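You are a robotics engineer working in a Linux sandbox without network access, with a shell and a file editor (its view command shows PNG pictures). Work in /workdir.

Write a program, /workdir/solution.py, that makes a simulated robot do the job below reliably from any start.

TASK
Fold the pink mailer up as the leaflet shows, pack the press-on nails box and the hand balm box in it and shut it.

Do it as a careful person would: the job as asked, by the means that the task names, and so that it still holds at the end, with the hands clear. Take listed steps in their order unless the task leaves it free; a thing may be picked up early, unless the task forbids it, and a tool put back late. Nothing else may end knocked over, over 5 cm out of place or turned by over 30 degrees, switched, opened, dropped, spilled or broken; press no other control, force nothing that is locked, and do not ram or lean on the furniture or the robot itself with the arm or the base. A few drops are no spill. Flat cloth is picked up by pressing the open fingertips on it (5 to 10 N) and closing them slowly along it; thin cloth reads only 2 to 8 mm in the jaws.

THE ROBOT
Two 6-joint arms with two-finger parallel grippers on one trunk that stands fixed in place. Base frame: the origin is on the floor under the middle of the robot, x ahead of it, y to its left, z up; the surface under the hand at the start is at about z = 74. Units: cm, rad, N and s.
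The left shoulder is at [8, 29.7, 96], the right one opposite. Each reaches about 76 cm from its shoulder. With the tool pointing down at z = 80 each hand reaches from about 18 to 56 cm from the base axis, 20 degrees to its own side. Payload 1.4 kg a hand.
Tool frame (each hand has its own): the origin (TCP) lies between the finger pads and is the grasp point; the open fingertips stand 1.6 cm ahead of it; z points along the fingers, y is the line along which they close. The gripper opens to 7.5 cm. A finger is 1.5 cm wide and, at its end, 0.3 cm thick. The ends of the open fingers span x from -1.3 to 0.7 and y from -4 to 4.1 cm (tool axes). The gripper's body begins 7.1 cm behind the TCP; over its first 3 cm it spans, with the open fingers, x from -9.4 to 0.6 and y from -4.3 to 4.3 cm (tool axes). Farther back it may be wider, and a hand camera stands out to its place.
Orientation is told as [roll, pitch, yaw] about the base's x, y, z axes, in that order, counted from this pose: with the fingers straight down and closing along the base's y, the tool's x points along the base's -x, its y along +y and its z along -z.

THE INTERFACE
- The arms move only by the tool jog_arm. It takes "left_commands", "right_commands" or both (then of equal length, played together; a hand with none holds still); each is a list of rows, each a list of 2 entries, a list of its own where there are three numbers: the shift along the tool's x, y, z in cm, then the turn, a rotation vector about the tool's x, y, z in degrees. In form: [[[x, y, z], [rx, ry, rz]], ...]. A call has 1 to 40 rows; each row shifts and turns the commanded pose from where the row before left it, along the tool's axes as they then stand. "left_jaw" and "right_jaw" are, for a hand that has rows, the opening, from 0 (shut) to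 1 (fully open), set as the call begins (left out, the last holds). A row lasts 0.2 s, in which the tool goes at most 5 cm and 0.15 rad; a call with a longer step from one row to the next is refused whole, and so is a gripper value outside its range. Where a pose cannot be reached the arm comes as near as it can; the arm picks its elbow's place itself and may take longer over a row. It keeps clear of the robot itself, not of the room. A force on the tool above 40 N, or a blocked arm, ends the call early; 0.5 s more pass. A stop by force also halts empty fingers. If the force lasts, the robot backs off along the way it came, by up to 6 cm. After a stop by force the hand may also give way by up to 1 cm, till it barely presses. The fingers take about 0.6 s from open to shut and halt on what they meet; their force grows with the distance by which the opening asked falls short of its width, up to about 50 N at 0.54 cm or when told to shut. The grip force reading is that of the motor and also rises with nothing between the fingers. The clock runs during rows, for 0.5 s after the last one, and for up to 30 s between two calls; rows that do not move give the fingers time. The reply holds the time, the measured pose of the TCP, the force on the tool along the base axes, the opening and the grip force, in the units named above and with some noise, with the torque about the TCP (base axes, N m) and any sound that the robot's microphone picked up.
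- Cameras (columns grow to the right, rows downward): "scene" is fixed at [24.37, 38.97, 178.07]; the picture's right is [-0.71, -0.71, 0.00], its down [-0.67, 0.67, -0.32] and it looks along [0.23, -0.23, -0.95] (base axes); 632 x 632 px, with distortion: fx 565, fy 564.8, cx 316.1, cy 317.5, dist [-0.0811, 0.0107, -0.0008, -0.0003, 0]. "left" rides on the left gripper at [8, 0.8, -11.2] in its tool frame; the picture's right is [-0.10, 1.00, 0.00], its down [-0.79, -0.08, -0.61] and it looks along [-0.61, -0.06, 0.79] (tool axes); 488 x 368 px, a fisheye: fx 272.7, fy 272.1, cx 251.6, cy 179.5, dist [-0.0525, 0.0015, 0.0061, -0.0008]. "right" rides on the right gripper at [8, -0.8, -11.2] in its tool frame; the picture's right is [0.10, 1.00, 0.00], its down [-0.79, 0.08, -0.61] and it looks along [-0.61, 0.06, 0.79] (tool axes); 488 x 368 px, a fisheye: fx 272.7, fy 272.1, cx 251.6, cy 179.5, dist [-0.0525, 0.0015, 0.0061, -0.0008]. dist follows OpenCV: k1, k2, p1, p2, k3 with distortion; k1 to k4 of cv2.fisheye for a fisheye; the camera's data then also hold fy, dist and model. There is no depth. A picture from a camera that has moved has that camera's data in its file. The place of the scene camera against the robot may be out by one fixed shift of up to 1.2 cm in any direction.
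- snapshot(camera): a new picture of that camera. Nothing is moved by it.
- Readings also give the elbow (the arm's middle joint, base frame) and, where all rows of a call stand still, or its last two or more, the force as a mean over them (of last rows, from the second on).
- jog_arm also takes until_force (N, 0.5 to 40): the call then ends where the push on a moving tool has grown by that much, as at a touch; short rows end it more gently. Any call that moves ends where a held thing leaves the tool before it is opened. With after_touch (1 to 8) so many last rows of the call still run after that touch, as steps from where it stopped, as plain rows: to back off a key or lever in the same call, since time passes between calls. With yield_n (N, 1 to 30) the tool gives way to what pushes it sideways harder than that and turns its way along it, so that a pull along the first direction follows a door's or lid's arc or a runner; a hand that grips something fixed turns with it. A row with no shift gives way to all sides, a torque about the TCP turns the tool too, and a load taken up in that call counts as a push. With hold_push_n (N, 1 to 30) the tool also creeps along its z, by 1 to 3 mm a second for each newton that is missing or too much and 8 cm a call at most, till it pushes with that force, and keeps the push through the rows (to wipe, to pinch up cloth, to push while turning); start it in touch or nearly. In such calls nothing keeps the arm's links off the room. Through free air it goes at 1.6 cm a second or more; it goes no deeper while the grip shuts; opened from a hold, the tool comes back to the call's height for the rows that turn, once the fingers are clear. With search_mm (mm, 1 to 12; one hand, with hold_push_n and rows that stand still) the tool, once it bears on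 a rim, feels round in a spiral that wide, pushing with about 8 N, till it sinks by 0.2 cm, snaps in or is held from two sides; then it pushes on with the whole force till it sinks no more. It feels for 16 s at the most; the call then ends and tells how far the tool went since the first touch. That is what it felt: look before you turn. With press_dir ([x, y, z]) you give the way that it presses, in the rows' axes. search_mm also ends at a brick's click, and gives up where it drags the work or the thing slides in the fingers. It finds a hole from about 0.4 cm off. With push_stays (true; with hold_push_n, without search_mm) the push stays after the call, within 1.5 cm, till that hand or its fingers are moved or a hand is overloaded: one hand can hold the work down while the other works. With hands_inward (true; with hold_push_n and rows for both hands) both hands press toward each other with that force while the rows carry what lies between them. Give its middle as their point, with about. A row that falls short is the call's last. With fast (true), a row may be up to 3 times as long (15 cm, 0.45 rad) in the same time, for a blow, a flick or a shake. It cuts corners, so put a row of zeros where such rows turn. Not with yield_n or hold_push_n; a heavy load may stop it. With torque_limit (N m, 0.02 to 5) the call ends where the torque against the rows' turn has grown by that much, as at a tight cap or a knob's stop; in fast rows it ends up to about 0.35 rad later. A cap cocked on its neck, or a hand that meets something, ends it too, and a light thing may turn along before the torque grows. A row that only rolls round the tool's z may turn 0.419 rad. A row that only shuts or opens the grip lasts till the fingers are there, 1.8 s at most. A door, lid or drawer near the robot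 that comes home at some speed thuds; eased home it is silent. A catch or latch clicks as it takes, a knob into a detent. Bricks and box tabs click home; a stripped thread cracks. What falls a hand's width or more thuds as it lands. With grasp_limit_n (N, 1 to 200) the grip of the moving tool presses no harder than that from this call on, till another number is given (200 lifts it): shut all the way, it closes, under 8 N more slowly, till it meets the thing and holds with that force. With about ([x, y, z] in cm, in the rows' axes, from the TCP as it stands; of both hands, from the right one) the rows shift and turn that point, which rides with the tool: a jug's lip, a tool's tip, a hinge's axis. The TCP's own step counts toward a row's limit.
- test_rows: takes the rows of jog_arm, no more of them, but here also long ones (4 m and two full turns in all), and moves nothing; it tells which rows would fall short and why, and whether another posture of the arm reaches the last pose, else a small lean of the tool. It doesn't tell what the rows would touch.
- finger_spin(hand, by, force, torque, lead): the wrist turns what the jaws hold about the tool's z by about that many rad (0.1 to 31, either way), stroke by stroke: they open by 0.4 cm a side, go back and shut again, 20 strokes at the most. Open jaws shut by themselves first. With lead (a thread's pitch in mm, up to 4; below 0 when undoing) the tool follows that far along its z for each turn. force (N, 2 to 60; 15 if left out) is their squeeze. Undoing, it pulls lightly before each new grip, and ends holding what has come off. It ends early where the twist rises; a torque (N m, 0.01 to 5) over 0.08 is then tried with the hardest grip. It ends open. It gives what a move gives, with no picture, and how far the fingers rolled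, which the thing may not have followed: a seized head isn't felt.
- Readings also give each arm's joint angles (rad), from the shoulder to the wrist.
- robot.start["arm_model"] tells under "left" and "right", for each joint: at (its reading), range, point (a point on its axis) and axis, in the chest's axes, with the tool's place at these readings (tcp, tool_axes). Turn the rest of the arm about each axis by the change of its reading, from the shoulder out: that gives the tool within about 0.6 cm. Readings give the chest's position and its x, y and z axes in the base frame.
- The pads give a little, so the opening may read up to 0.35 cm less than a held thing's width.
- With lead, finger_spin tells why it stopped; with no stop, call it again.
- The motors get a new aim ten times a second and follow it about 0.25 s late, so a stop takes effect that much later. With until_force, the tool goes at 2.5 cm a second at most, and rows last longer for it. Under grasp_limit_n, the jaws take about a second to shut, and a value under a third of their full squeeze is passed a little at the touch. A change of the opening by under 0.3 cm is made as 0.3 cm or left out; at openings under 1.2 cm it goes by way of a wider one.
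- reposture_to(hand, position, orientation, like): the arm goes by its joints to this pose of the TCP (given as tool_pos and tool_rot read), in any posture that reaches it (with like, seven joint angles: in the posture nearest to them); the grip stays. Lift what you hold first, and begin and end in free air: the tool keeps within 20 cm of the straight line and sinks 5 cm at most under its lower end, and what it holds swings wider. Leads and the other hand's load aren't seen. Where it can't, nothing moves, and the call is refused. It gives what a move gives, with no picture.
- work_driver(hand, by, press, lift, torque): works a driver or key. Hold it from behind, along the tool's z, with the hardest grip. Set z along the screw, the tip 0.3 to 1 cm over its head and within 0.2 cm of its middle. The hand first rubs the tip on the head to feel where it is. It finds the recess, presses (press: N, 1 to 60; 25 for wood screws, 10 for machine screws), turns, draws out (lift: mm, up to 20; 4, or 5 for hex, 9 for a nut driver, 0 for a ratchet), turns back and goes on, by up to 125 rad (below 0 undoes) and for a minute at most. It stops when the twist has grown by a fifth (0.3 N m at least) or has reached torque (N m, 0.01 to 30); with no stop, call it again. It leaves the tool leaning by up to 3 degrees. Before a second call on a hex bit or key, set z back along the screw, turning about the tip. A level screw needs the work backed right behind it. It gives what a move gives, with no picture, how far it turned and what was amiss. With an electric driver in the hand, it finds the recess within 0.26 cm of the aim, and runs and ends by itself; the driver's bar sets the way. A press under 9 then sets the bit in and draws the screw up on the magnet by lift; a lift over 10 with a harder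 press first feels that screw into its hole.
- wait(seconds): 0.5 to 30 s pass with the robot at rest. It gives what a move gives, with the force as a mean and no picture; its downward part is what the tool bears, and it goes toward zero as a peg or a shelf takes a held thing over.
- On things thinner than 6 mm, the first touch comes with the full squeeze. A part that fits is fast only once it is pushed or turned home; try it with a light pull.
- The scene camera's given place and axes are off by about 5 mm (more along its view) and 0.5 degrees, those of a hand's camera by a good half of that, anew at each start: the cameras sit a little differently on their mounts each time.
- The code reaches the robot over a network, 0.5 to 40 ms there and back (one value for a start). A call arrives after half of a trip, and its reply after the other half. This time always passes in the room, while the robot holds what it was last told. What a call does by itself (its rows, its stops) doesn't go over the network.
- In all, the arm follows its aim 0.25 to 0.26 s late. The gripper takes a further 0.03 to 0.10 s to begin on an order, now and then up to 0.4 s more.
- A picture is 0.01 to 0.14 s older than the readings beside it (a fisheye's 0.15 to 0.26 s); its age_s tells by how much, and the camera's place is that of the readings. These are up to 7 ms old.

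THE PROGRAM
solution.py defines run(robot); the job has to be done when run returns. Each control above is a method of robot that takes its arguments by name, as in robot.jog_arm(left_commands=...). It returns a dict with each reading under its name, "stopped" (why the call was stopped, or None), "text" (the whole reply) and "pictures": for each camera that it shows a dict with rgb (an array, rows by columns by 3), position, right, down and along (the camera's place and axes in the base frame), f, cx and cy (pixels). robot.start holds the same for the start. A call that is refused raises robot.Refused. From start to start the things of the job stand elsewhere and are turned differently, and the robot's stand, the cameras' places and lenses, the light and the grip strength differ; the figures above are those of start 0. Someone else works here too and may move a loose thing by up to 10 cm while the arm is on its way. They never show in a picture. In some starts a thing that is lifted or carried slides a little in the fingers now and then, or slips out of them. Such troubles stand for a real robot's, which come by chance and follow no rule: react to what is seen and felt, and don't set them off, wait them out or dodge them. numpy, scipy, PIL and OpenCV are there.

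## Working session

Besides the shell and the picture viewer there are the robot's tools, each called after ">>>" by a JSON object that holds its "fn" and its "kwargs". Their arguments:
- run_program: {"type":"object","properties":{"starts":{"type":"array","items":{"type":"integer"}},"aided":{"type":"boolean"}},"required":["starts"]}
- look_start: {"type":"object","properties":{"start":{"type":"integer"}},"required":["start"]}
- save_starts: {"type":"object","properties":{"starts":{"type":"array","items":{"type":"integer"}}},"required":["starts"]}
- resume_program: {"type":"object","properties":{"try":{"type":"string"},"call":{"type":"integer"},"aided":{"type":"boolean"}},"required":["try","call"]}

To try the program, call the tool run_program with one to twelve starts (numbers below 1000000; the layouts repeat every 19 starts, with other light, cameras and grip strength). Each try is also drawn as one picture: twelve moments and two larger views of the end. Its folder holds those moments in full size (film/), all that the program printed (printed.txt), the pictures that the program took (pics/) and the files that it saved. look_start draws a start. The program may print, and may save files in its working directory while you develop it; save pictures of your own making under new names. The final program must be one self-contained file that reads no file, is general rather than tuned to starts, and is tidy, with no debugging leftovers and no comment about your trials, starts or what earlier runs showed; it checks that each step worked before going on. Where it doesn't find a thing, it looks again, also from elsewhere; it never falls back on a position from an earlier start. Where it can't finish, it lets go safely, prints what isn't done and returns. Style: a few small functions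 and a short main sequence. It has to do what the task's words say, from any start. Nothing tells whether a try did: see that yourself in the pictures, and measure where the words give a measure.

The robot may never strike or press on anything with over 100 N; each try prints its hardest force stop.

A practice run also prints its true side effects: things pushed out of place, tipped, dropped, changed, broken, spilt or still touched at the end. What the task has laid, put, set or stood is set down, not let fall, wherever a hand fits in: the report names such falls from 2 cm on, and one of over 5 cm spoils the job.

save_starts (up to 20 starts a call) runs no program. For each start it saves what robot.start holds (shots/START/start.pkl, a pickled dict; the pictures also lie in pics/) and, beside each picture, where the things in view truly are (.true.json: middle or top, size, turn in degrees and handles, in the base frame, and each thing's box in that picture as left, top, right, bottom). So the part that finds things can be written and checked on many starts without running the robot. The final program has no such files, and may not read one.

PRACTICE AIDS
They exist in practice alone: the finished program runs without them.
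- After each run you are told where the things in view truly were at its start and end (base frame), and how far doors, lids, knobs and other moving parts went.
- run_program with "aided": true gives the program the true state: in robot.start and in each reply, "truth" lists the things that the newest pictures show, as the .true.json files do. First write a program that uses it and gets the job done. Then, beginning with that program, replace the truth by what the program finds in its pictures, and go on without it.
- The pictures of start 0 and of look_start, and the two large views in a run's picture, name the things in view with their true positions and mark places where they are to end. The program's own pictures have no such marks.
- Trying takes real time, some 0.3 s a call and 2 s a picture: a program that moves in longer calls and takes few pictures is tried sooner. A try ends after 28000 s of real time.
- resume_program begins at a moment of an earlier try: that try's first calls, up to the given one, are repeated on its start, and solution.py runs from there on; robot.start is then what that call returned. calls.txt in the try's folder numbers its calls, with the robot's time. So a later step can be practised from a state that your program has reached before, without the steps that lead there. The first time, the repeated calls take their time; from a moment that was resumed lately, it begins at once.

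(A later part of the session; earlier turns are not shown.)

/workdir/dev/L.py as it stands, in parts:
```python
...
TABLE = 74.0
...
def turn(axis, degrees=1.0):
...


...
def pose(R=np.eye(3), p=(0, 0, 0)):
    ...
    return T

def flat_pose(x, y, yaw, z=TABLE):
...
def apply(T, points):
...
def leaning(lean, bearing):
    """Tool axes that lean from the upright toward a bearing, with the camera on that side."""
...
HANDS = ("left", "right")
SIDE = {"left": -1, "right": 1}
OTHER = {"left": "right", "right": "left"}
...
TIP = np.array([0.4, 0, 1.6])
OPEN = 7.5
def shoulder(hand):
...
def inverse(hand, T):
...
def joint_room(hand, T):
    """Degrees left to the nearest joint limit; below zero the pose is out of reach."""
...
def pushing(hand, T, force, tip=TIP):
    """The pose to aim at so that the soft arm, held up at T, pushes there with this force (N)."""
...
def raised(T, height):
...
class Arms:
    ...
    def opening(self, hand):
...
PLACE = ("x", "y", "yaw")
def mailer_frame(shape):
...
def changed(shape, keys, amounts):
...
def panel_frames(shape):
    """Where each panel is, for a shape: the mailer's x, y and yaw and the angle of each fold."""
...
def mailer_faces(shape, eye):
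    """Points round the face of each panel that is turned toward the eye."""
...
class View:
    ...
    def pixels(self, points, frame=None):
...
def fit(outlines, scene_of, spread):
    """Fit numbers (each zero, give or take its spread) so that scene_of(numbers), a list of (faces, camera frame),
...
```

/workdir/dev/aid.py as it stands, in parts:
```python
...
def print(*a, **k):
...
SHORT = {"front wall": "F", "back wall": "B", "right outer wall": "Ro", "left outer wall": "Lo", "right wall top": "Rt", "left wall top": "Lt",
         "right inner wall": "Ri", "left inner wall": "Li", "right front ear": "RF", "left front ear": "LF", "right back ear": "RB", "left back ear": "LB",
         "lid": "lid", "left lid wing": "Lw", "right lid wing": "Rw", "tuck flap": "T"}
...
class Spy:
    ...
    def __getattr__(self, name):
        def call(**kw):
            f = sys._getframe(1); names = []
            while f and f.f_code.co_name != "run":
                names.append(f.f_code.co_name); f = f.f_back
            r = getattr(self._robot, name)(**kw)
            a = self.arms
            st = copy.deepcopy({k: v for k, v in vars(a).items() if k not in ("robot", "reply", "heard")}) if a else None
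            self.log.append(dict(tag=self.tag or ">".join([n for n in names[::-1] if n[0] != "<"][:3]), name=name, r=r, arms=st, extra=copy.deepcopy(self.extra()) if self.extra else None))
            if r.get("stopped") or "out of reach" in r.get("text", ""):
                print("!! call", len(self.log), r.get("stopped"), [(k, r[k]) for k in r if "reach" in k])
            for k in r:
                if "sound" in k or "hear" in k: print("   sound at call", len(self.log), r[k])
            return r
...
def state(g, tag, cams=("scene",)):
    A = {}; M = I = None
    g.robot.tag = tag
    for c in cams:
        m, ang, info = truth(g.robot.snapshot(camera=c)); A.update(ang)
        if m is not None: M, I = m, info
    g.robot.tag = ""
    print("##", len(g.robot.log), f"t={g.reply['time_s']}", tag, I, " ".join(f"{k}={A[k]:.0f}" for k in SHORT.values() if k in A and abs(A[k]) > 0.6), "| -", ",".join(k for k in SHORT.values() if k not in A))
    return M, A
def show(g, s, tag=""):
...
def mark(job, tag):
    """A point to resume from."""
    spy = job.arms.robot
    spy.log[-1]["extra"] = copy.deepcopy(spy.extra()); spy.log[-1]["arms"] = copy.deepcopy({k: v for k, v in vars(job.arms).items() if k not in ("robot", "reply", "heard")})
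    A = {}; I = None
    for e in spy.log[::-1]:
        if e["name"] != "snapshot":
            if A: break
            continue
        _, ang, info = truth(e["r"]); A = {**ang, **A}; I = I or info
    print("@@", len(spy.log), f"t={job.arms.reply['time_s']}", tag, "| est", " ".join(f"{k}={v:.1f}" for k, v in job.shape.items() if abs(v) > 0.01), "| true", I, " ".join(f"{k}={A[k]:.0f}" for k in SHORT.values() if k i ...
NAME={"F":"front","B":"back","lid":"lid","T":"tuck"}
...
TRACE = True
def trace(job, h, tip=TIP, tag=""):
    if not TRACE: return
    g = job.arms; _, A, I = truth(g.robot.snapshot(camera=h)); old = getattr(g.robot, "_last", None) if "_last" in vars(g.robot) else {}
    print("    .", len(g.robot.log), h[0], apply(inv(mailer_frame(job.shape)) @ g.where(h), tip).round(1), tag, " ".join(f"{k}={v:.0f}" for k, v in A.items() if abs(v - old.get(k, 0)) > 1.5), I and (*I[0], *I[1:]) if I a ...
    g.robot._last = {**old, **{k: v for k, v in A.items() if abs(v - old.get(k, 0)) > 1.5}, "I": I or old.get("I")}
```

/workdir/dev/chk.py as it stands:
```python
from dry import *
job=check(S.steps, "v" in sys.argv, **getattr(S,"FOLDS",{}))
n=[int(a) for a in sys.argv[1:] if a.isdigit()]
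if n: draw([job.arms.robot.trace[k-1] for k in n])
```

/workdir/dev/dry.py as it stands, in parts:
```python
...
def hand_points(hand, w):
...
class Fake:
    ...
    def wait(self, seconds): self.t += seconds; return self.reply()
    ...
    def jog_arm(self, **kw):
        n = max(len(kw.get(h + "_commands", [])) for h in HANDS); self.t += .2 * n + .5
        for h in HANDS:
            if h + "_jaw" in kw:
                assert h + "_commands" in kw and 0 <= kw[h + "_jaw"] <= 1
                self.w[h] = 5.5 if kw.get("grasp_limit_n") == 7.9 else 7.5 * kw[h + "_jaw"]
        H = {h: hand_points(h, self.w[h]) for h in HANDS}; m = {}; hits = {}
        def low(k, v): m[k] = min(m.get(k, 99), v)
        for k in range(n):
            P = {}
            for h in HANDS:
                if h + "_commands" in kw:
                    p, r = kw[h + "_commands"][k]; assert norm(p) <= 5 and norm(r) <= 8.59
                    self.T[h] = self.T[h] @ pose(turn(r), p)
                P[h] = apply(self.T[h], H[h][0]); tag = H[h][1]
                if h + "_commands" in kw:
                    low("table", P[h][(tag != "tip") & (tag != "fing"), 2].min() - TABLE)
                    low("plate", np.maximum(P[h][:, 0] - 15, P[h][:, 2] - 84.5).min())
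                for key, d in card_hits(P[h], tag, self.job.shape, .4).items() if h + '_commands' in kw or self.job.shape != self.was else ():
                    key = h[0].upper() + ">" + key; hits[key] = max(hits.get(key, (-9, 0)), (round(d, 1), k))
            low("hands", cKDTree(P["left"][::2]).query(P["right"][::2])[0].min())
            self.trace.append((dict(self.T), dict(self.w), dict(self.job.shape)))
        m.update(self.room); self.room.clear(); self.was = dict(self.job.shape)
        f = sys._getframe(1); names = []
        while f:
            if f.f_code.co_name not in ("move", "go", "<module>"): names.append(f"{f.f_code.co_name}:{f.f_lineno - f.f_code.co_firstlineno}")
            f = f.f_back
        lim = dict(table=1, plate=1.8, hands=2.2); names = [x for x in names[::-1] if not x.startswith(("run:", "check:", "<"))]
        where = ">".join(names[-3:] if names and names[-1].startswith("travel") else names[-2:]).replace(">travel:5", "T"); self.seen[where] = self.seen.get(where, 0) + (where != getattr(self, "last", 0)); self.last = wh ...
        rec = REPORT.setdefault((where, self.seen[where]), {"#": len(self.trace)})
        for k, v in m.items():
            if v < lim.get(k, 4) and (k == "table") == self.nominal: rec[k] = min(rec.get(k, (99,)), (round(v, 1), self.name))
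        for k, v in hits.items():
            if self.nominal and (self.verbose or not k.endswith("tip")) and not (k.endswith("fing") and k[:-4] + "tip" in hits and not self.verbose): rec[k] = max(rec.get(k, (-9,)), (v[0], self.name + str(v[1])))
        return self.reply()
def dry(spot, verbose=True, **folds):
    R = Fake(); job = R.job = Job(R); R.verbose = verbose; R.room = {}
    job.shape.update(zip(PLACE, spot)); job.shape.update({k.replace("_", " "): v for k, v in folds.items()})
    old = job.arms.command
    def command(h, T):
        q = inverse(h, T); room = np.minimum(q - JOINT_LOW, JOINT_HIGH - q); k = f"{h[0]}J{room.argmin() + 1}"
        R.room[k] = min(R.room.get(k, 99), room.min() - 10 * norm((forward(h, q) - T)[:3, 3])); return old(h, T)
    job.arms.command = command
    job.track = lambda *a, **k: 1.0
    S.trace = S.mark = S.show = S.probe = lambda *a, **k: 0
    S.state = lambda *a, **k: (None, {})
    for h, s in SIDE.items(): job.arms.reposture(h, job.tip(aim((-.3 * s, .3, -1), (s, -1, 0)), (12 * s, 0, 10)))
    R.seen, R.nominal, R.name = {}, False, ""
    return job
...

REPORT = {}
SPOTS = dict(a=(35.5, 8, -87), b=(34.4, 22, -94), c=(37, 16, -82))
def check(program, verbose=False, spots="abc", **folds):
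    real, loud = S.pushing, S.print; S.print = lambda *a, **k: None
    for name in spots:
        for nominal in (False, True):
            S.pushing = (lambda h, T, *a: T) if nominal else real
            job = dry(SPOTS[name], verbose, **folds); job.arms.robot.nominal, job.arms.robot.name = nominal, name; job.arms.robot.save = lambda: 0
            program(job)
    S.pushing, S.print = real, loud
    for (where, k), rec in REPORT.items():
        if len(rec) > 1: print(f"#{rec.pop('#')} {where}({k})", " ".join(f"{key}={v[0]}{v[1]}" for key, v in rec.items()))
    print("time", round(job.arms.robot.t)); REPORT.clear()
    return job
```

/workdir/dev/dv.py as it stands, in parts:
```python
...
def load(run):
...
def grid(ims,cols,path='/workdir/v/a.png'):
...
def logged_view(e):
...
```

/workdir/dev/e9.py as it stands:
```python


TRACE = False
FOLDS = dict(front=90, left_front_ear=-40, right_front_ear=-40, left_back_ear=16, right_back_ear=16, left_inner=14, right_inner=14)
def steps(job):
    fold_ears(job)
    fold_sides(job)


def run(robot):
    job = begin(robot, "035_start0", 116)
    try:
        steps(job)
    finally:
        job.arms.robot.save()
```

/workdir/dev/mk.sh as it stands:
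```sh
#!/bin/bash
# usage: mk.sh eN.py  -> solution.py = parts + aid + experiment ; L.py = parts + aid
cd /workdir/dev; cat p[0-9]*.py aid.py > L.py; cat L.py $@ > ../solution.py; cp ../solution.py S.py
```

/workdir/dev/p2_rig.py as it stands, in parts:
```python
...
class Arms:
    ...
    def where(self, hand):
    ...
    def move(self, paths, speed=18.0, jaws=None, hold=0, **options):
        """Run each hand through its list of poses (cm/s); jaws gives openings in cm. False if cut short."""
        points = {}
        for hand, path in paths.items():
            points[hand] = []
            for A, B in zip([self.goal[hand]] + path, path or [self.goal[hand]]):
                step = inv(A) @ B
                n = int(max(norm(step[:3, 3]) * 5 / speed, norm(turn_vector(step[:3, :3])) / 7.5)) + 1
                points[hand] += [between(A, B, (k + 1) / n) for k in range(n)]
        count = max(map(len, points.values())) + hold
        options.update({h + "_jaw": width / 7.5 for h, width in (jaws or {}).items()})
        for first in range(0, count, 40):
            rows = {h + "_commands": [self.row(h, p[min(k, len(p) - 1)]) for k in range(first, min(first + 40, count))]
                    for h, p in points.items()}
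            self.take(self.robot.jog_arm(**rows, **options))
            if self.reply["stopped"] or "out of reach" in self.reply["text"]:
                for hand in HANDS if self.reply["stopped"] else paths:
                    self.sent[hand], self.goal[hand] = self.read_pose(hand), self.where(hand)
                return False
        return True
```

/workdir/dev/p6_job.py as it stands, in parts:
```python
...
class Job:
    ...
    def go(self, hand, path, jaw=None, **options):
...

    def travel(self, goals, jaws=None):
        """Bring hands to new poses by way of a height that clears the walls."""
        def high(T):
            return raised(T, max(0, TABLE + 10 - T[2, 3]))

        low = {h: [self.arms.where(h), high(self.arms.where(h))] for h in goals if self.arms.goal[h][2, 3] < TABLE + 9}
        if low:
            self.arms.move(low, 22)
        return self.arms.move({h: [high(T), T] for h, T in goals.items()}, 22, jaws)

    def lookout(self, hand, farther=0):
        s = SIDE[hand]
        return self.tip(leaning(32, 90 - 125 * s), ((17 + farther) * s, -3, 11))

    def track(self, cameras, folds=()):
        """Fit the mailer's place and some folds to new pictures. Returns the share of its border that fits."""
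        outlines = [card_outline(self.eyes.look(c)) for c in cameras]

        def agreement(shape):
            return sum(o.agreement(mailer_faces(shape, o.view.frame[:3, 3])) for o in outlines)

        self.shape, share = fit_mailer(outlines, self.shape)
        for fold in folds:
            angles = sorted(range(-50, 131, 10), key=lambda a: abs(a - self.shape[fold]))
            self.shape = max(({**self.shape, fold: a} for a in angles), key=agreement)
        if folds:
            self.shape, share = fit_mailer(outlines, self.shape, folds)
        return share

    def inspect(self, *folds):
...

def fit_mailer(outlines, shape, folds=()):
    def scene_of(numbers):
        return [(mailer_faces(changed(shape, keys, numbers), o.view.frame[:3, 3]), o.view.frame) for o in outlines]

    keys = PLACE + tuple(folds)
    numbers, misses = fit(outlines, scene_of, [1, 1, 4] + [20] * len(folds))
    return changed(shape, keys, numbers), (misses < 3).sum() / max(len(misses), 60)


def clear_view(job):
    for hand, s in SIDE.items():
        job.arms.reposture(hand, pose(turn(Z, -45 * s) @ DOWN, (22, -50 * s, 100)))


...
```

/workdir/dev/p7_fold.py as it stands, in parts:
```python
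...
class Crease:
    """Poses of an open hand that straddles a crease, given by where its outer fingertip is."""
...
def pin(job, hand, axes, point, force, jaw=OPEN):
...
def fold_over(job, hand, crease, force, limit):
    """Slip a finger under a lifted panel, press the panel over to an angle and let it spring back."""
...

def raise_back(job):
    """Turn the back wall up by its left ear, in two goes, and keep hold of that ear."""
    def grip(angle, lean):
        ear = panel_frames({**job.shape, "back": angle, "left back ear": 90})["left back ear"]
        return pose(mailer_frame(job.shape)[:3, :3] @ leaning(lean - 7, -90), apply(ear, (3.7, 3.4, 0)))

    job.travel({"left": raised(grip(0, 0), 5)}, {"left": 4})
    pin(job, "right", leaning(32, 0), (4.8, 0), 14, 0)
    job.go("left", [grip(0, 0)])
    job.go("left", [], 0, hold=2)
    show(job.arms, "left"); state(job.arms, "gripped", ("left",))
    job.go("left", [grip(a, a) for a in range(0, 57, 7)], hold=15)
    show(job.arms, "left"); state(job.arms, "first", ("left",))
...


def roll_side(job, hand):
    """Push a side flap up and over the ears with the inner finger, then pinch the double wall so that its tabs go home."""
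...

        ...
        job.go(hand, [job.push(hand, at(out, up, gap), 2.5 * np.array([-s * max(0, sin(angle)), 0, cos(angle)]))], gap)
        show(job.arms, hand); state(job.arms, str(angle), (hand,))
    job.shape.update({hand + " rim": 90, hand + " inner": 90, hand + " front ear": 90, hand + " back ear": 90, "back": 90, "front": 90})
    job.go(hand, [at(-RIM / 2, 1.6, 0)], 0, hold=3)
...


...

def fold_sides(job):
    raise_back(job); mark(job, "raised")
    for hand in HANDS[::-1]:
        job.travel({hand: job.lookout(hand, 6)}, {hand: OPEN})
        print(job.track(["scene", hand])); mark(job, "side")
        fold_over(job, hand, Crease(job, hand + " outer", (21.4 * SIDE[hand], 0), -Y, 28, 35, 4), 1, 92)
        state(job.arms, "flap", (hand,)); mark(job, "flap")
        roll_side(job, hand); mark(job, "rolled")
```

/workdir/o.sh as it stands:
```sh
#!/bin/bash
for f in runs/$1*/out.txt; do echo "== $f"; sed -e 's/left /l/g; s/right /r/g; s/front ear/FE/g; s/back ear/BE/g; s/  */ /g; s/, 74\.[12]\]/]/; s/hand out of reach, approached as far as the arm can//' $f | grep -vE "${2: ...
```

```bash
cd /workdir/dev && python3 - <<'E'
p=open('p6_job.py').read()
a=p.index("    def travel("); b=p.index("    def lookout")
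p=p[:a]+'''    def travel(self, goals, jaws=None):
        """Bring hands to new poses by way of a height that clears the walls."""
        def high(T):
            return raised(T, max(0, TABLE + 10 - T[2, 3]))

        now = {hand: self.arms.where(hand) for hand in goals}
        self.arms.move({hand: [T, high(T)] for hand, T in now.items() if T[2, 3] < TABLE + 9}, 22)
        self.arms.move({hand: [high(T)] for hand, T in goals.items()}, 22, jaws)
        self.arms.move({hand: [T] for hand, T in goals.items() if T[2, 3] < TABLE + 10})

'''+p[b:]
p=p.replace("range(-50, 131, 10)","range(-51, 140, 3)")
p=p.replace("self.shape, share = fit_mailer(outlines, self.shape, folds)","self.shape, share = fit_mailer(outlines, self.shape)")
a=p.index("def fit_mailer"); b=p.index("def clear_view")
p=p[:a]+'''def fit_mailer(outlines, shape):
    def scene_of(numbers):
        return [(mailer_faces(changed(shape, PLACE, numbers), o.view.frame[:3, 3]), o.view.frame) for o in outlines]

    numbers, misses = fit(outlines, scene_of, [1, 1, 4])
    return changed(shape, PLACE, numbers), (misses < 3).sum() / max(len(misses), 60)


'''+p[b:]
open('p6_job.py','w').write(p)
p=open('p2_rig.py').read()
p=p.replace("count = max(map(len, points.values())) + hold","count = max(map(len, points.values()), default=0) + hold")
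open('p2_rig.py','w').write(p)
p=open('p7_fold.py').read()
a=p.index("def raise_back"); b=p.index("def roll_side")
p=p[:a]+'''def swing_back(job, angle, press=0):
    """Turn the back wall, which the left hand holds by its ear, to an angle."""
    hinge, start = panel_frames(job.shape)["back"], job.arms.where("left")
    path = [hinge @ pose(turn(X, a)) @ inv(hinge) @ start for a in np.linspace(0, angle - job.shape["back"], 10)]
    job.go("left", [pushing("left", T, -press * Z) for T in path[1:]])
    job.shape["back"] = angle
    show(job.arms, "left"); state(job.arms, f"back {angle}", ("left",))


def raise_back(job):
    """Turn the back wall up by its left ear, in two goes, and keep hold of that ear."""
    def grip():
        ear = panel_frames({**job.shape, "left back ear": 92})["left back ear"]
        return pose(ear[:3, :3] @ ear[:3, :3].T @ mailer_frame(job.shape)[:3, :3] @ leaning(-8, -90), apply(ear, (3.7, 3.6, 0)))

    job.travel({"left": raised(grip(), 6.3)}, {"left": 4})
    pin(job, "right", leaning(32, 0), (4.8, 0), 14, 0)
    job.go("left", [grip()])
    job.go("left", [], 0, hold=2)
    swing_back(job, 65)
    job.arms.wait(3)
    swing_back(job, 31)
    job.go("left", [job.arms.where("left")] * 2 + [grip()], 2.5)
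    job.go("left", [], 0, hold=2)
    state(job.arms, "again", ("left",))
    swing_back(job, 89)


'''.replace("ear[:3, :3] @ ear[:3, :3].T @ ","")+p[b:]
a=p.index("def fold_sides")
p=p[:a]+'''def fold_sides(job):
    raise_back(job); mark(job, "raised")
    for hand in HANDS[::-1]:
        job.travel({hand: job.lookout(hand, 6)}, {hand: OPEN})
        print(job.track(["scene", hand], ["back"])); mark(job, "side")
        if hand == "right":
            swing_back(job, 88, 4)
            print(job.track(["scene", hand], ["back"])); mark(job, "side")
        fold_over(job, hand, Crease(job, hand + " outer", (21.4 * SIDE[hand], 0), -Y, 28, 35, 4), 1, 100)
        state(job.arms, "flap", (hand,)); mark(job, "flap")
        roll_side(job, hand); mark(job, "rolled")
        job.arms.move({h: [job.arms.where(h)] for h in HANDS}, jaws={OTHER[hand]: 3.5}, hold=1)
    job.go("left", [], 3.5)
    print(job.inspect("back")); mark(job, "tray")
'''
p=p.replace('''        show(job.arms, hand); state(job.arms, str(angle), (hand,))
''','''        trace(job, hand, TIP + s * gap / 2 * Y, f"{angle}")
''')
open('p7_fold.py','w').write(p)
p=open('dry.py').read()
p=p.replace('''        for h in HANDS:
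            if h + "_jaw" in kw:''','''        wide = {h: hand_points(h, self.w[h])[0] for h in HANDS}
        for h in HANDS:
            if h + "_jaw" in kw:''')
p=p.replace('''low("plate", np.maximum(P[h][:, 0] - 15, P[h][:, 2] - 84.5).min())''','''Q = np.vstack([P[h], apply(self.T[h], wide[h])]); low("plate", np.maximum(Q[:, 0] - 15, Q[:, 2] - 84.5).min())''')
open('dry.py','w').write(p)
p=open('aid.py').read()
p=p.replace('''def trace(job, h, tip=TIP, tag=""):
    if not TRACE: return''','''def trace(job, h, tip=TIP, tag=""):
    if not TRACE and "lead" in tag: return''')
p=p.replace(''', "| -", ",".join(k for k in SHORT.values() if k not in A))''',')')
p=p.replace('''" ".join(f"{k}={v:.1f}" for k, v in job.shape.items() if abs(v) > 0.01)''','''" ".join(f"{job.shape[k]:.1f}" for k in PLACE), " ".join(f"{k}={job.shape[NAME[k]]:.0f}" for k in A if abs(job.shape[NAME[k]] - A[k]) > 8 or k == "B" and A[k] > 1)''')
p=p.replace('''            for k in r:
                if "sound" in k or "hear" in k: print("   sound at call", len(self.log), r[k])''','''            for line in r.get("text", "").split("\\n"):
                if any(w in line for w in ("click", "sound", "hear", "thud")): print("   SOUND at call", len(self.log), line)''')
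open('aid.py','w').write(p)
E
./mk.sh e9.py && python3 chk.py
```

```text
#82 fold_ears:3>inspect:1>travel:6(2) L>left front ear:fing=-0.2a0
#137 fold_ears:7>inspect:1>travel:6(1) R>right back ear:fing=0.8b0
#195 fold_ears:6>fold_over:9(2) hands=2.1b
#231 raise_back:7>pin:3(1) R>right front ear:fing=0.9b6
#254 raise_back:12>swing_back:4(1) R>right front ear:fing=0.9b8 R>right back ear:fing=-0.0c8 L>lid:fing=2.4b8 L>left wing:fing=2.4a8 L>lid:body=2.1a8 L>left wing:body=0.7b8
#260 fold_sides:1>raise_back:13(1) R>right front ear:fing=0.9b5
#272 raise_back:16>swing_back:4(1) L>left front ear:fing=-0.3b8
#276 steps:2>fold_sides:3>travel:6(1) L>left front ear:fing=-0.3b3 R>right front ear:fing=1.9b0 R>right back ear:fing=1.0b0
#281 steps:2>fold_sides:3>travel:7(1) R>tuck:fing=2.3c0
#290 fold_sides:6>swing_back:4(1) L>left front ear:fing=0.2b0
#342 fold_sides:10>roll_side:13(1) R>right inner:body=2.3c0 R>right inner:motor=-0.2c0
#353 fold_sides:10>roll_side:16(1) R>right rim:fing=0.3b3 R>right front ear:fing=1.0a3
#355 steps:2>fold_sides:11(1) L>lid:fing=2.0a1 L>left wing:fing=0.6a1 R>right rim:fing=0.3b1 R>right inner:fing=2.8c1 R>right front ear:fing=1.5a1
#358 steps:2>fold_sides:3>travel:6(2) L>lid:fing=2.6a0 L>left wing:fing=1.3a0 L>tuck:fing=2.3b2
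#396 fold_sides:8>fold_over:9(2) R>right rim:fing=0.3b6 R>right inner:fing=2.8c6 R>right front ear:fing=1.5a6
#414 fold_sides:10>roll_side:13(2) R>right rim:fing=0.3b0 R>right inner:fing=2.8c0 R>right front ear:fing=1.5a0 L>left inner:body=2.0c0
#425 fold_sides:10>roll_side:16(2) L>left rim:fing=0.3b3 L>left front ear:fing=1.1c3 R>right rim:fing=0.3b3 R>right inner:fing=2.8c3 R>right front ear:fing=1.5a3
#427 steps:2>fold_sides:11(2) L>left rim:fing=0.3c1 L>left inner:fing=2.8a1 R>right outer:body=-0.3a1 R>right rim:fing=-0.2a1 R>right rim:body=0.3c1
#431 fold_sides:13>inspect:1>travel:6(1) R>front:body=-0.2c0 R>right outer:body=0.5c0 R>right rim:fing=0.1a0 R>right rim:body=-0.0c0 R>right inner:fing=2.8c0 R>right inner:body=0.1a0 R>right front ear:fing=2.3c0 R>right back ear:fing=1.1c0 R>lid:fing=1.7b0 R>right wing:fing=0.1b0 R>tuck:fing=1.6b1
time 174
```

```bash
cd /workdir/dev && python3 - <<'E'
p=open('dry.py').read()
p=p.replace('''    job.track = lambda''','''    job.arms.where = lambda h: UNPUSH.get(job.arms.goal[h].round(3).tobytes(), job.arms.goal[h])
    job.track = lambda''')
p=p.replace('''S.pushing = (lambda h, T, *a: T) if nominal else real''','''S.JOINT_LAG = LAG * (not nominal)
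            S.pushing = (lambda h, T, *a: T) if nominal else lambda h, T, *a: (P := real(h, T, *a), UNPUSH.update({P.round(3).tobytes(): T}))[0]''')
p=p.replace("REPORT = {}","REPORT = {}; UNPUSH = {}; LAG = S.JOINT_LAG")
p=p.replace("if self.nominal and (self.verbose","if self.nominal and v[0] > -0.25 and (self.verbose")
open('dry.py','w').write(p)
p=open('p6_job.py').read()
p=p.replace('''for hand, T in goals.items()}, 22, jaws)
        self.arms.move({hand: [T] for hand, T in goals.items() if T[2, 3] < TABLE + 10})''','''for hand, T in goals.items()}, 22, {h: w for h, w in jaws.items() if w < self.arms.opening(h)})
        self.arms.move({hand: [high(T), T] for hand, T in goals.items()}, jaws=jaws)''').replace("def travel(self, goals, jaws=None)","def travel(self, goals, jaws)")
open('p6_job.py','w').write(p)
E
sed -i 's/leaning(32, 0), (4.8, 0), 14, 0/leaning(30, 0), (4.3, 0), 14, 0/' p7_fold.py; ./mk.sh e9.py && python3 chk.py
```

```text
#202 fold_ears:6>fold_over:9(2) hands=1.9b
#265 raise_back:12>swing_back:4(1) L>lid:body=-0.1c8 L>tuck:body=0.1c8
#355 fold_sides:10>roll_side:13(1) R>right inner:body=2.0c0 R>right inner:motor=-0.1a0
#366 fold_sides:10>roll_side:16(1) R>right rim:fing=0.2c3 R>right front ear:fing=0.4c3
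#368 steps:2>fold_sides:11(1) R>right rim:fing=0.2c1 R>right front ear:fing=0.4c1
#413 fold_sides:8>fold_over:9(2) R>right rim:fing=0.2c6 R>right front ear:fing=0.4c6
#432 fold_sides:10>roll_side:13(2) R>right rim:fing=0.2c0 R>right front ear:fing=0.4c0 L>left inner:body=2.0c0
#443 fold_sides:10>roll_side:16(2) L>left rim:fing=0.3c3 L>left front ear:fing=0.4c3 R>right rim:fing=0.2c3 R>right front ear:fing=0.4c3
#445 steps:2>fold_sides:11(2) L>left rim:fing=0.3c1 L>left front ear:fing=0.4c1
time 180
```

>>> {"fn": "resume_program", "kwargs": {"try": "035_start0", "call": 116, "aided": true}}

```text
start 0: the program ran to its end; ended at 345 s after 189 calls; force stops 0; side effects: none; picture: runs/037_start0/film.png
truly, at the start (base frame, cm): pink mailer middle [34.7, 26.0, 74.1], turned -59.0 degrees; press-on nails box middle [57.0, -14.2, 75.6], turned 16.0 degrees; pink mailer inside top [35.0, 26.2, 74.3], turned -59.0 degrees; hand balm box middle [54.5, -5.2, 75.6], turned 16.0 degrees; guest towel middle [28.6, -39.0, 76.1], its own corners [[24.2, -34.2, 74.3], [30.2, -40.5, 74.6], [36.5, -49.0, 74.6], [33.8, -28.4, 74.5]], 35% lying open; pink mailer front wall middle [27.3, 21.7, 74.1], turned to 0.0 degrees (shut 90.0, open 0.0); pink mailer back wall middle [42.1, 30.4, 74.1], turned to -0.0 degrees (shut 90.0, open 0.0); pink mailer right outer wall middle [40.9, 15.5, 74.1], turned to -0.0 degrees (shut 90.0, open 0.0); pink mailer right front ear middle [33.3, 11.8, 74.1], turned to -0.0 degrees (shut 90.0, open 0.0); pink mailer right back ear middle [47.8, 20.4, 74.1], turned to 0.0 degrees (shut 90.0, open 0.0); pink mailer left outer wall middle [28.4, 36.6, 74.1], turned to -0.0 degrees (shut 90.0, open 0.0); pink mailer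 right wall top middle [42.6, 12.7, 74.1], turned to 0.0 degrees (shut 90.0, open 0.0); pink mailer left front ear middle [21.6, 31.6, 74.1], turned to -0.0 degrees (shut 90.0, open 0.0); pink mailer left back ear middle [36.1, 40.2, 74.1], turned to 0.0 degrees (shut 90.0, open 0.0); pink mailer left wall top middle [26.8, 39.3, 74.1], turned to 0.0 degrees (shut 90.0, open 0.0); pink mailer right inner wall middle [44.2, 10.0, 74.1], turned to 0.0 degrees (shut 90.0, open 0.0)
truly, at the end (base frame, cm): pink mailer middle [35.3, 17.4, 74.1], turned -80.0 degrees; press-on nails box middle [57.0, -14.2, 75.6], turned 16.0 degrees; pink mailer inside top [35.7, 17.4, 74.3], turned -80.0 degrees; hand balm box middle [54.5, -5.2, 75.6], turned 16.0 degrees; pink mailer right wall top middle [36.8, 8.5, 80.0], turned to 74.1 degrees (shut 90.0, open 0.0); pink mailer left inner wall middle [32.2, 35.6, 75.1], turned to 18.2 degrees (shut 90.0, open 0.0); pink mailer right lid wing middle [44.1, 8.4, 85.4], turned to 0.3 degrees (shut 90.0, open 0.0); pink mailer right outer wall middle [36.9, 8.2, 77.1], turned to 89.7 degrees (shut 90.0, open 0.0); pink mailer left wall top middle [32.7, 32.6, 74.2], turned to -0.5 degrees (shut 90.0, open 0.0); pink mailer right inner wall middle [36.8, 8.9, 77.3], turned to 104.9 degrees (shut 90.0, open 0.0); pink mailer left front ear middle [30.6, 25.7, 77.0], turned to 90.9 degrees (shut 90.0, open 0.0); pink mailer left lid wing middle [40.6, 28.8, 85.4], turned to -0.0 degrees (shut 90.0, open 0.0); pink mailer left outer wall middle [33.3, 29.5, 74.2], turned to 0.8 degrees (shut 90.0, open 0.0); pink mailer right back ear middle [40.3, 9.1, 77.2], turned to 89.8 degrees (shut 90.0, open 0.0); pink mailer left back ear middle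 [37.3, 26.8, 77.2], turned to 91.0 degrees (shut 90.0, open 0.0); pink mailer front wall middle [29.7, 16.4, 77.0], turned to 88.6 degrees (shut 90.0, open 0.0)
truly, parts that move: pink mailer front wall turns from 90 (shut) to 0 (open) degrees: 0 at the start, 0 to 91.3 on the way, 88.6 at the end; pink mailer back wall turns from 90 (shut) to 0 (open) degrees: -0 at the start, -0 to 86.1 on the way, 82.7 at the end; pink mailer right outer wall turns from 90 (shut) to 0 (open) degrees: -0 at the start, -0 to 90.7 on the way, 89.7 at the end; pink mailer right front ear turns from 90 (shut) to 0 (open) degrees: -0 at the start, -38.8 to 172 on the way, 89.5 at the end; pink mailer right back ear turns from 90 (shut) to 0 (open) degrees: 0 at the start, 0 to 172 on the way, 89.8 at the end; pink mailer left outer wall turns from 90 (shut) to 0 (open) degrees: -0 at the start, -0 to 1.1 on the way, 0.8 at the end; pink mailer right wall top turns from 90 (shut) to 0 (open) degrees: 0 at the start, 0 to 97.7 on the way, 74.1 at the end; pink mailer left front ear turns from 90 (shut) to 0 (open) degrees: -0 at the start, -38.8 to 172 on the way, 90.9 at the end
```

```bash
cd /workdir && ./o.sh 037 'goal' 200
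```

```text
== runs/037_start0/out.txt
## 121 t=146.2 round ([35.4, 17.3], -83.0, 0) F=90 Rt=1 Ri=13 Li=18 RF=-39 LF=133 RB=15 LB=19
## 125 t=151.5 in ([35.4, 17.3], -83.0, 0) F=90 Rt=1 Ri=13 Li=18 RF=-39 LF=172 RB=15 LB=19
0.9487577639751553
@@ 133 t=158.3 ear | est 34.7 17.2 -83.3 | true ([35.4, 17.3], -83.0, 0) F=90 Rt=1 Ri=13 Li=18 RF=-39 LF=100 RB=15 LB=19
## 138 t=166.8 round ([35.9, 17.6], -82.0, 0) F=88 Rt=1 Ri=13 Li=18 RF=133 LF=100 RB=15 LB=19
## 142 t=172.0 in ([35.5, 17.5], -82.0, 0) F=90 Rt=1 Ri=13 Li=18 RF=172 LF=100 RB=15 LB=19
0.9387144992526159
@@ 150 t=179.1 ear | est 34.8 17.3 -82.8 | true ([35.5, 17.5], -83.0, 0) F=89 Rt=1 Ri=13 Li=18 RF=100 LF=100 RB=15 LB=19
0.9366906474820144
@@ 172 t=206.6 BE | est 34.8 17.4 -82.7 | true ([35.5, 17.5], -83.0, 0) F=89 Rt=1 Ri=13 Li=18 RF=100 LF=100 RB=15 LB=101
0.9861878453038674
@@ 194 t=234.0 BE | est 34.7 17.4 -82.8 | true ([35.5, 17.5], -83.0, 0) F=89 Rt=1 Ri=13 Li=18 RF=100 LF=100 RB=100 LB=101
## 203 t=247.2 back 65 ([35.4, 17.5], -82.0, 0) F=89 B=64 Rt=1 Li=18 RF=100 LF=100 RB=100 LB=90
## 206 t=253.2 back 31 ([35.3, 17.5], -82.0, 0) F=89 B=30 Rt=1 RF=100 LF=100 RB=100 LB=90
## 209 t=256.5 again ([35.4, 17.5], -82.0, 0) F=89 B=30 Rt=1 RF=100 LF=100 RB=100 LB=90
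## 211 t=258.9 back 89 ([35.2, 17.5], -81.0, 0) F=89 B=74 Rt=1 Li=18 RF=100 LF=100 RB=100 LB=89
@@ 211 t=258.9 raised | est 34.7 17.4 -82.8 LB=98 B=89 | true ([35.2, 17.5], -81.0, 0) F=89 B=74 Rt=1 Li=18 RF=100 LF=100 RB=100 LB=89
0.9137529137529138
@@ 216 t=263.6 side | est 34.5 17.4 -81.0 LB=98 B=75 | true ([35.2, 17.6], -81.0, 0) F=89 B=74 Rt=1 Ri=13 Li=18 LF=100 RB=100 LB=88
## 218 t=266.8 back 88 ([35.2, 17.6], -81.0, 0) F=89 B=86 Rt=1 Ri=13 Li=18 LF=100 LB=88
0.9042553191489362
@@ 220 t=266.8 side | est 34.6 17.3 -81.1 LB=98 B=87 | true ([35.2, 17.6], -81.0, 0) F=89 B=86 Rt=1 Ri=13 Li=18 LF=100 LB=88
## 231 t=283.1 flap ([35.1, 17.6], -81.0, 0) F=89 B=86 Ro=40 Rt=2 Ri=14 Li=18 LF=100 LB=89
@@ 231 t=283.1 flap | est 34.6 17.3 -81.1 LB=98 B=87 Ro=52 | true ([35.1, 17.6], -81.0, 0) F=89 B=86 Ro=40 Rt=2 Ri=14 Li=18 LF=100 LB=89
## 235 t=288.6 upr([35.1, 17.6], -81.0, 0) B=86 Ro=80 Rt=6 Ri=20 Li=18 LF=100 RB=100 LB=89
 . 237 r [ 7.3 1.4 10.4] 100 LB=89 Ri=20 Rt=6 LF=100 Ro=91 RB=100 B=86 RF=100 (35.1, 17.6, 74.1, -81.0, 0)
 . 239 r [6.2 1.3 9.7] 120 Ri=31 Rt=13 
 . 241 r [5.3 1.3 8.8] 140 Ri=38 Rt=24 
 . 243 r [4.7 1.2 7.2] 160 Rt=45 
 . 245 r [4.6 1.3 5.7] 180 Rt=68 
 . 247 r [4.3 1.4 4.6] 200 Ri=40 Rt=79 Ro=85 RB=94 
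 . 249 r [4.8 1.4 3.4] 220 Ri=44 Rt=88 Ro=88 RB=90 RF=94 
 . 251 r [5.8 1.6 2.7] 240 Ri=49 Rt=98 RF=90 
## 254 t=298.5 pinched ([35.2, 17.8], -80.0, 0) B=86 Ro=90 Rt=75 Ri=106 RF=90 LF=100 RB=90 LB=89
@@ 254 t=298.5 rolled | est 34.6 17.3 -81.1 Ri=90 LB=98 Rt=90 B=90 | true ([35.2, 17.8], -80.0, 0) B=86 Ro=90 Rt=75 Ri=106 RF=90 LF=100 RB=90 LB=89
0.93646408839779
@@ 260 t=304.2 side | est 34.6 17.6 -79.9 Ri=90 Rt=90 B=84 | true ([35.3, 17.6], -80.0, 0) F=89 B=83 Ro=90 Rt=75 Ri=105 Li=18 RF=90 RB=90
!! call 262 None [('l', "row 2 (row 2: the arm would meet the robot's body; short by 2.0 cm and 0.0 rad)")]
!! call 263 None [('l', "row 1 (row 1: the arm would meet the robot's body; short by 3.4 cm and 0.017 rad)")]
!! call 264 None [('l', "row 1 (row 1: the arm would meet the robot's body; short by 3.0 cm and 0.017 rad)")]
!! call 265 None [('l', "row 1 (row 1: the arm would meet the robot's body; short by 2.9 cm and 0.017 rad)")]
!! call 266 None [('l', "row 1 (row 1: the arm would meet the robot's body; short by 3.0 cm and 0.017 rad)")]
!! call 267 None [('l', "row 1 (row 1: the arm would meet the robot's body; short by 3.4 cm and 0.017 rad)")]
## 274 t=322.3 flap ([35.3, 17.6], -80.0, 0) F=89 B=83 Ro=90 Rt=75 Ri=105 Li=18 RF=90 RB=90
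@@ 274 t=322.3 flap | est 34.6 17.6 -79.9 Ri=90 Rt=90 B=84 | true ([35.3, 17.6], -80.0, 0) F=89 B=83 Ro=90 Rt=75 Ri=105 Li=18 RF=90 RB=90
## 278 t=327.9 upr([35.3, 17.6], -80.0, 0) F=89 B=83 Ro=90 Rt=75 Ri=105 RF=90 LF=100 RB=90 LB=89
 . 280 l [-7.3 1.2 10.2] 100 Ri=105 Ro=90 Rt=75 B=83 F=89 (35.3, 17.6, 74.2, -80.0, 0)
 . 282 l [-5.9 0.6 9.3] 120 
 . 284 l [-4.9 0.7 8.4] 140 
 . 286 l [-4.6 -0.1 6.5] 160 
 . 288 l [-4.7 -0.3 4.8] 180 
 . 290 l [-4.9 -0.3 3.4] 200 
 . 292 l [-5.6 -0.2 2.2] 220 
 . 294 l [-6.6 0.1 1.5] 240 Li=18 
## 297 t=337.9 pinched ([35.5, 17.5], -80.0, 0) F=89 Ro=90 Rt=75 Ri=106 Li=18 RF=90 LF=91 RB=90 LB=91
@@ 297 t=337.9 rolled | est 34.6 17.6 -79.9 Ri=90 Rt=90 Lo=90 Lt=90 Li=90 | true ([35.5, 17.5], -80.0, 0) F=89 Ro=90 Rt=75 Ri=106 Li=18 RF=90 LF=91 RB=90 LB=91
0.849721706864564
@@ 305 t=345.2 tray | est 34.7 17.2 -80.3 Rt=90 Li=90 Lt=90 Ri=90 Lo=90 | true ([35.3, 17.4], -80.0, 0) F=89 Ro=90 Lo=1 Rt=74 Ri=105 Li=18 RF=90 LF=91 RB=90 LB=91
```

```bash
cd /workdir/dev && cat > t2.py <<'E'
from dv import *
L=load('037')
print(L[251]['r']['text'][:900])
for t in L[304]['r']['truth']:
    if 'right' in t['name'] and 'wall' in t['name']: print(t)
ims=[]
for i,c in ((251,(250,110)),(254,(250,110)),(304,(250,150)),(297,(250,110)),(296,(250,110)),(303,None)):
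    cam,v=logged_view(L[i-1]); im=v.picture['rgb'][:,:,::-1]
    x,y=np.clip(v.pixels(apply(flat_pose(34.7,17.4,-80),(8.6,0,1))).astype(int),(80,60),(im.shape[1]-80,im.shape[0]-60))
    ims.append(cv2.resize(im[y-60:y+60,x-80:x+80],None,fx=3,fy=3,interpolation=cv2.INTER_CUBIC))
grid(ims,3)
E
python3 t2.py
```

```text
time_s: 298.5
left_tool_pos: [35.54, 27.06, 78.46]
left_tool_rot: [0.182, -1.12, -0.056]
left_ft_force: [1.0, 0.0, 11.2]
left_mean force: [1.29, -0.58, 11.93]
left_wrist_torque: [0.01, 0.5, -0.05]
left_gripper_width: 0.22
left_finger_force: 50.5
left_joint angles: [0.305, 0.632, 0.0, 3.021, -1.595, 1.976, 0.117]
left_elbow: [22.79, 24.69, 117.3]
right_tool_pos: [37.4, 9.69, 78.66]
right_tool_rot: [0.038, -0.723, 0.157]
right_ft_force: [1.6, 5.1, 2.3]
right_mean force: [1.28, 4.99, 1.0]
right_wrist_torque: [-0.42, 0.0, -0.11]
right_gripper_width: 0.86
right_finger_force: 50.1
right_joint angles: [1.007, 0.768, 0.0, 1.665, 0.154, 2.061, 0.693]
right_elbow: [16.89, -12.8, 115.0]
right joints allow a turn about the tool's z of: [1.396, -2.793]
chest position: [-0.01, 0.01, 96.0]
chest axes: [[1.0, 0.0, 0.0002], [0.0, 1.0, 0.0], [-0.0002, 0.0, 1.0]]
{'name': 'pink mailer right wall top', 'centre': [36.8, 8.5, 80.0], 'moves': 'turns', 'axis': [-0.99, -0.17, 0.0], 'pivot': [36.9, 8.2, 80.0], 'now': 74.1, 'shut_open': [90.0, 0.0]}
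{'name': 'pink mailer right outer wall', 'centre': [36.9, 8.2, 77.1], 'moves': 'turns', 'axis': [-0.99, -0.17, 0.0], 'pivot': [36.9, 8.2, 74.1], 'now': 89.7, 'shut_open': [90.0, 0.0]}
{'name': 'pink mailer right inner wall', 'centre': [36.8, 8.9, 77.3], 'handles': [[36.8, 8.9, 75.2]], 'moves': 'turns', 'axis': [-0.99, -0.17, 0.0], 'pivot': [36.8, 8.8, 80.1], 'now': 104.9, 'shut_open': [90.0, 0.0]}
```

View /workdir/v/a.png

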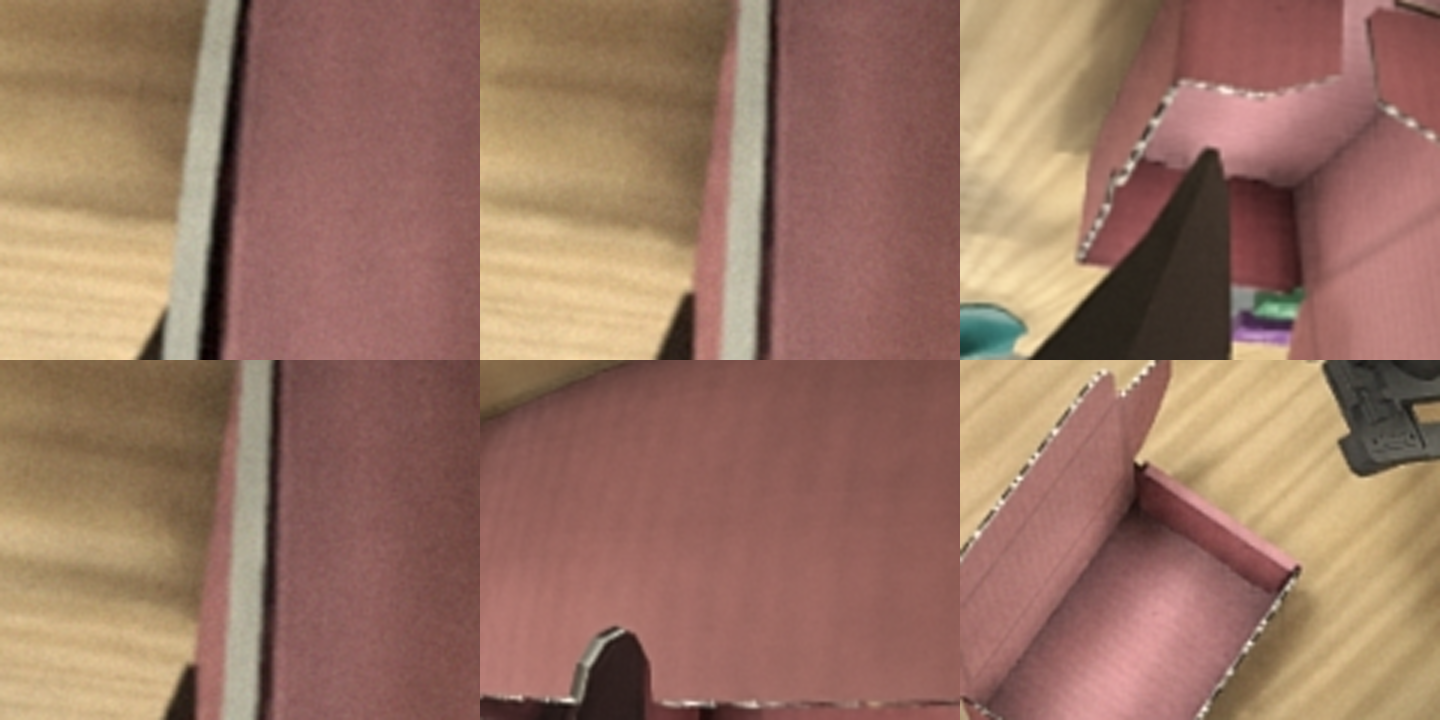

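```bash
cd /workdir/dev
cat > t2.py <<'E'
from dv import *
for n in range(19):
    T={t['name']:t for c in ('scene','left','right') for t in (lambda j: j if isinstance(j,list) else j['things'])(json.load(open(f'/workdir/shots/{n}/pics/000_{c}.true.json')))}
    s=f"{n}"
    for name in ('press-on nails box','hand balm box'):
        if name not in T: s+=' ?'; continue
        c=np.array(T[name]['centre']); yaw=T[name]['yaw']; d=c-shoulder('right')
        s+=f" | ({c[0]:.0f},{c[1]:.0f}) yaw {yaw:.0f} r {norm(d[:2]):.0f} off {(yaw-np.degrees(np.arctan2(d[1],d[0]))+90)%180-90:.0f}:"
        for b in (yaw,yaw+180):
            ok=[l for l in range(0,51,5) if min(joint_room('right',pose(A:=leaning(l,b),[c[0],c[1],74.9+h]-A@TIP)) for h in (0,4))>3 and inverse('right',pose(A,[c[0],c[1],79]-A@TIP))[2]>28]
            s+=f" {ok[0]}-{ok[-1]}" if ok else " x"
    print(s)
for y in (8,14,18,23):
  for x,yaw in ((34.5,-94),(37,-82)):
    print(y,x,[l for l in range(0,56,5) if min(joint_room('right',flat_pose(x,y,yaw)@pose(A:=leaning(l,0),[0,0,h]-A@TIP)) for h in (0.5,8))>4])
E
python3 t2.py
```

```text
0 | (57,-14) yaw 16 r 53 off -1: x 15-50 | (54,-5) yaw 16 r 54 off -11: x 20-50
1 | (58,-20) yaw -137 r 53 off 32: 15-50 x | (65,-27) yaw -137 r 59 off 40: 30-50 x
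2 | (48,-7) yaw 169 r 48 off -40: 0-50 x | (46,-16) yaw 169 r 43 off -30: 0-50 x
3 | (40,-14) yaw -125 r 38 off 30: 0-50 x | (48,-19) yaw -125 r 43 off 40: 0-50 x
4 | (57,-21) yaw -113 r 52 off 57: 10-50 x | (66,-25) yaw -113 r 60 off 62: x x
5 | (56,-19) yaw -180 r 51 off -13: 10-50 x | (56,-28) yaw -180 r 50 off -2: 5-50 x
6 | (54,-14) yaw 135 r 51 off -64: 5-50 0-10 | (47,-20) yaw 135 r 42 off -59: 0-50 x
7 | (49,-24) yaw 175 r 44 off -13: 0-50 x | (48,-33) yaw 175 r 42 off -1: 0-50 x
8 | (47,-28) yaw -105 r 41 off 73: 0-50 0-25 | (56,-31) yaw -105 r 50 off 76: 0-50 0-25
9 | (42,-17) yaw -66 r 38 off -86: 0-45 0-50 | (50,-13) yaw -66 r 47 off -86: 0-45 0-50
10 | (42,-9) yaw -92 r 42 off 58: 0-50 x | (51,-10) yaw -92 r 50 off 64: 0-50 0-10
11 | (42,-19) yaw -154 r 38 off 10: 0-50 x | (46,-28) yaw -154 r 41 off 23: 0-50 x
12 | (49,-14) yaw -118 r 46 off 42: 0-50 x | (57,-19) yaw -118 r 53 off 50: 15-50 x
13 | (43,-14) yaw -115 r 41 off 41: 0-50 x | (52,-18) yaw -115 r 47 off 50: 0-50 x
14 | (62,-14) yaw 97 r 58 off 81: x x | (53,-15) yaw 97 r 49 off 79: 0-30 0-50
15 | (41,-21) yaw 86 r 36 off 72: 0-20 0-50 | (32,-21) yaw 86 r 27 off 66: 0-10 0-50
16 | (60,-25) yaw -6 r 54 off -12: x 15-50 | (61,-15) yaw -6 r 57 off -21: x 25-50
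17 | (60,-25) yaw -84 r 55 off -89: x x | (70,-24) yaw -84 r 64 off -89: x x
18 | (46,-12) yaw -135 r 43 off 21: 0-50 x | (52,-19) yaw -135 r 48 off 32: 0-50 x
8 34.5 [0, 5, 10, 15, 20, 25, 30, 35, 40, 45, 50, 55]
8 37 [5, 10, 15, 20, 25, 30, 35, 40, 45, 50, 55]
14 34.5 [15, 20, 25, 30, 35, 40, 45, 50, 55]
14 37 [20, 25, 30, 35, 40, 45, 50, 55]
18 34.5 [25, 30, 35, 40, 45, 50, 55]
18 37 [30, 35, 40, 45, 50, 55]
23 34.5 [35, 40, 45, 50, 55]
23 37 [40, 45, 50, 55]
```

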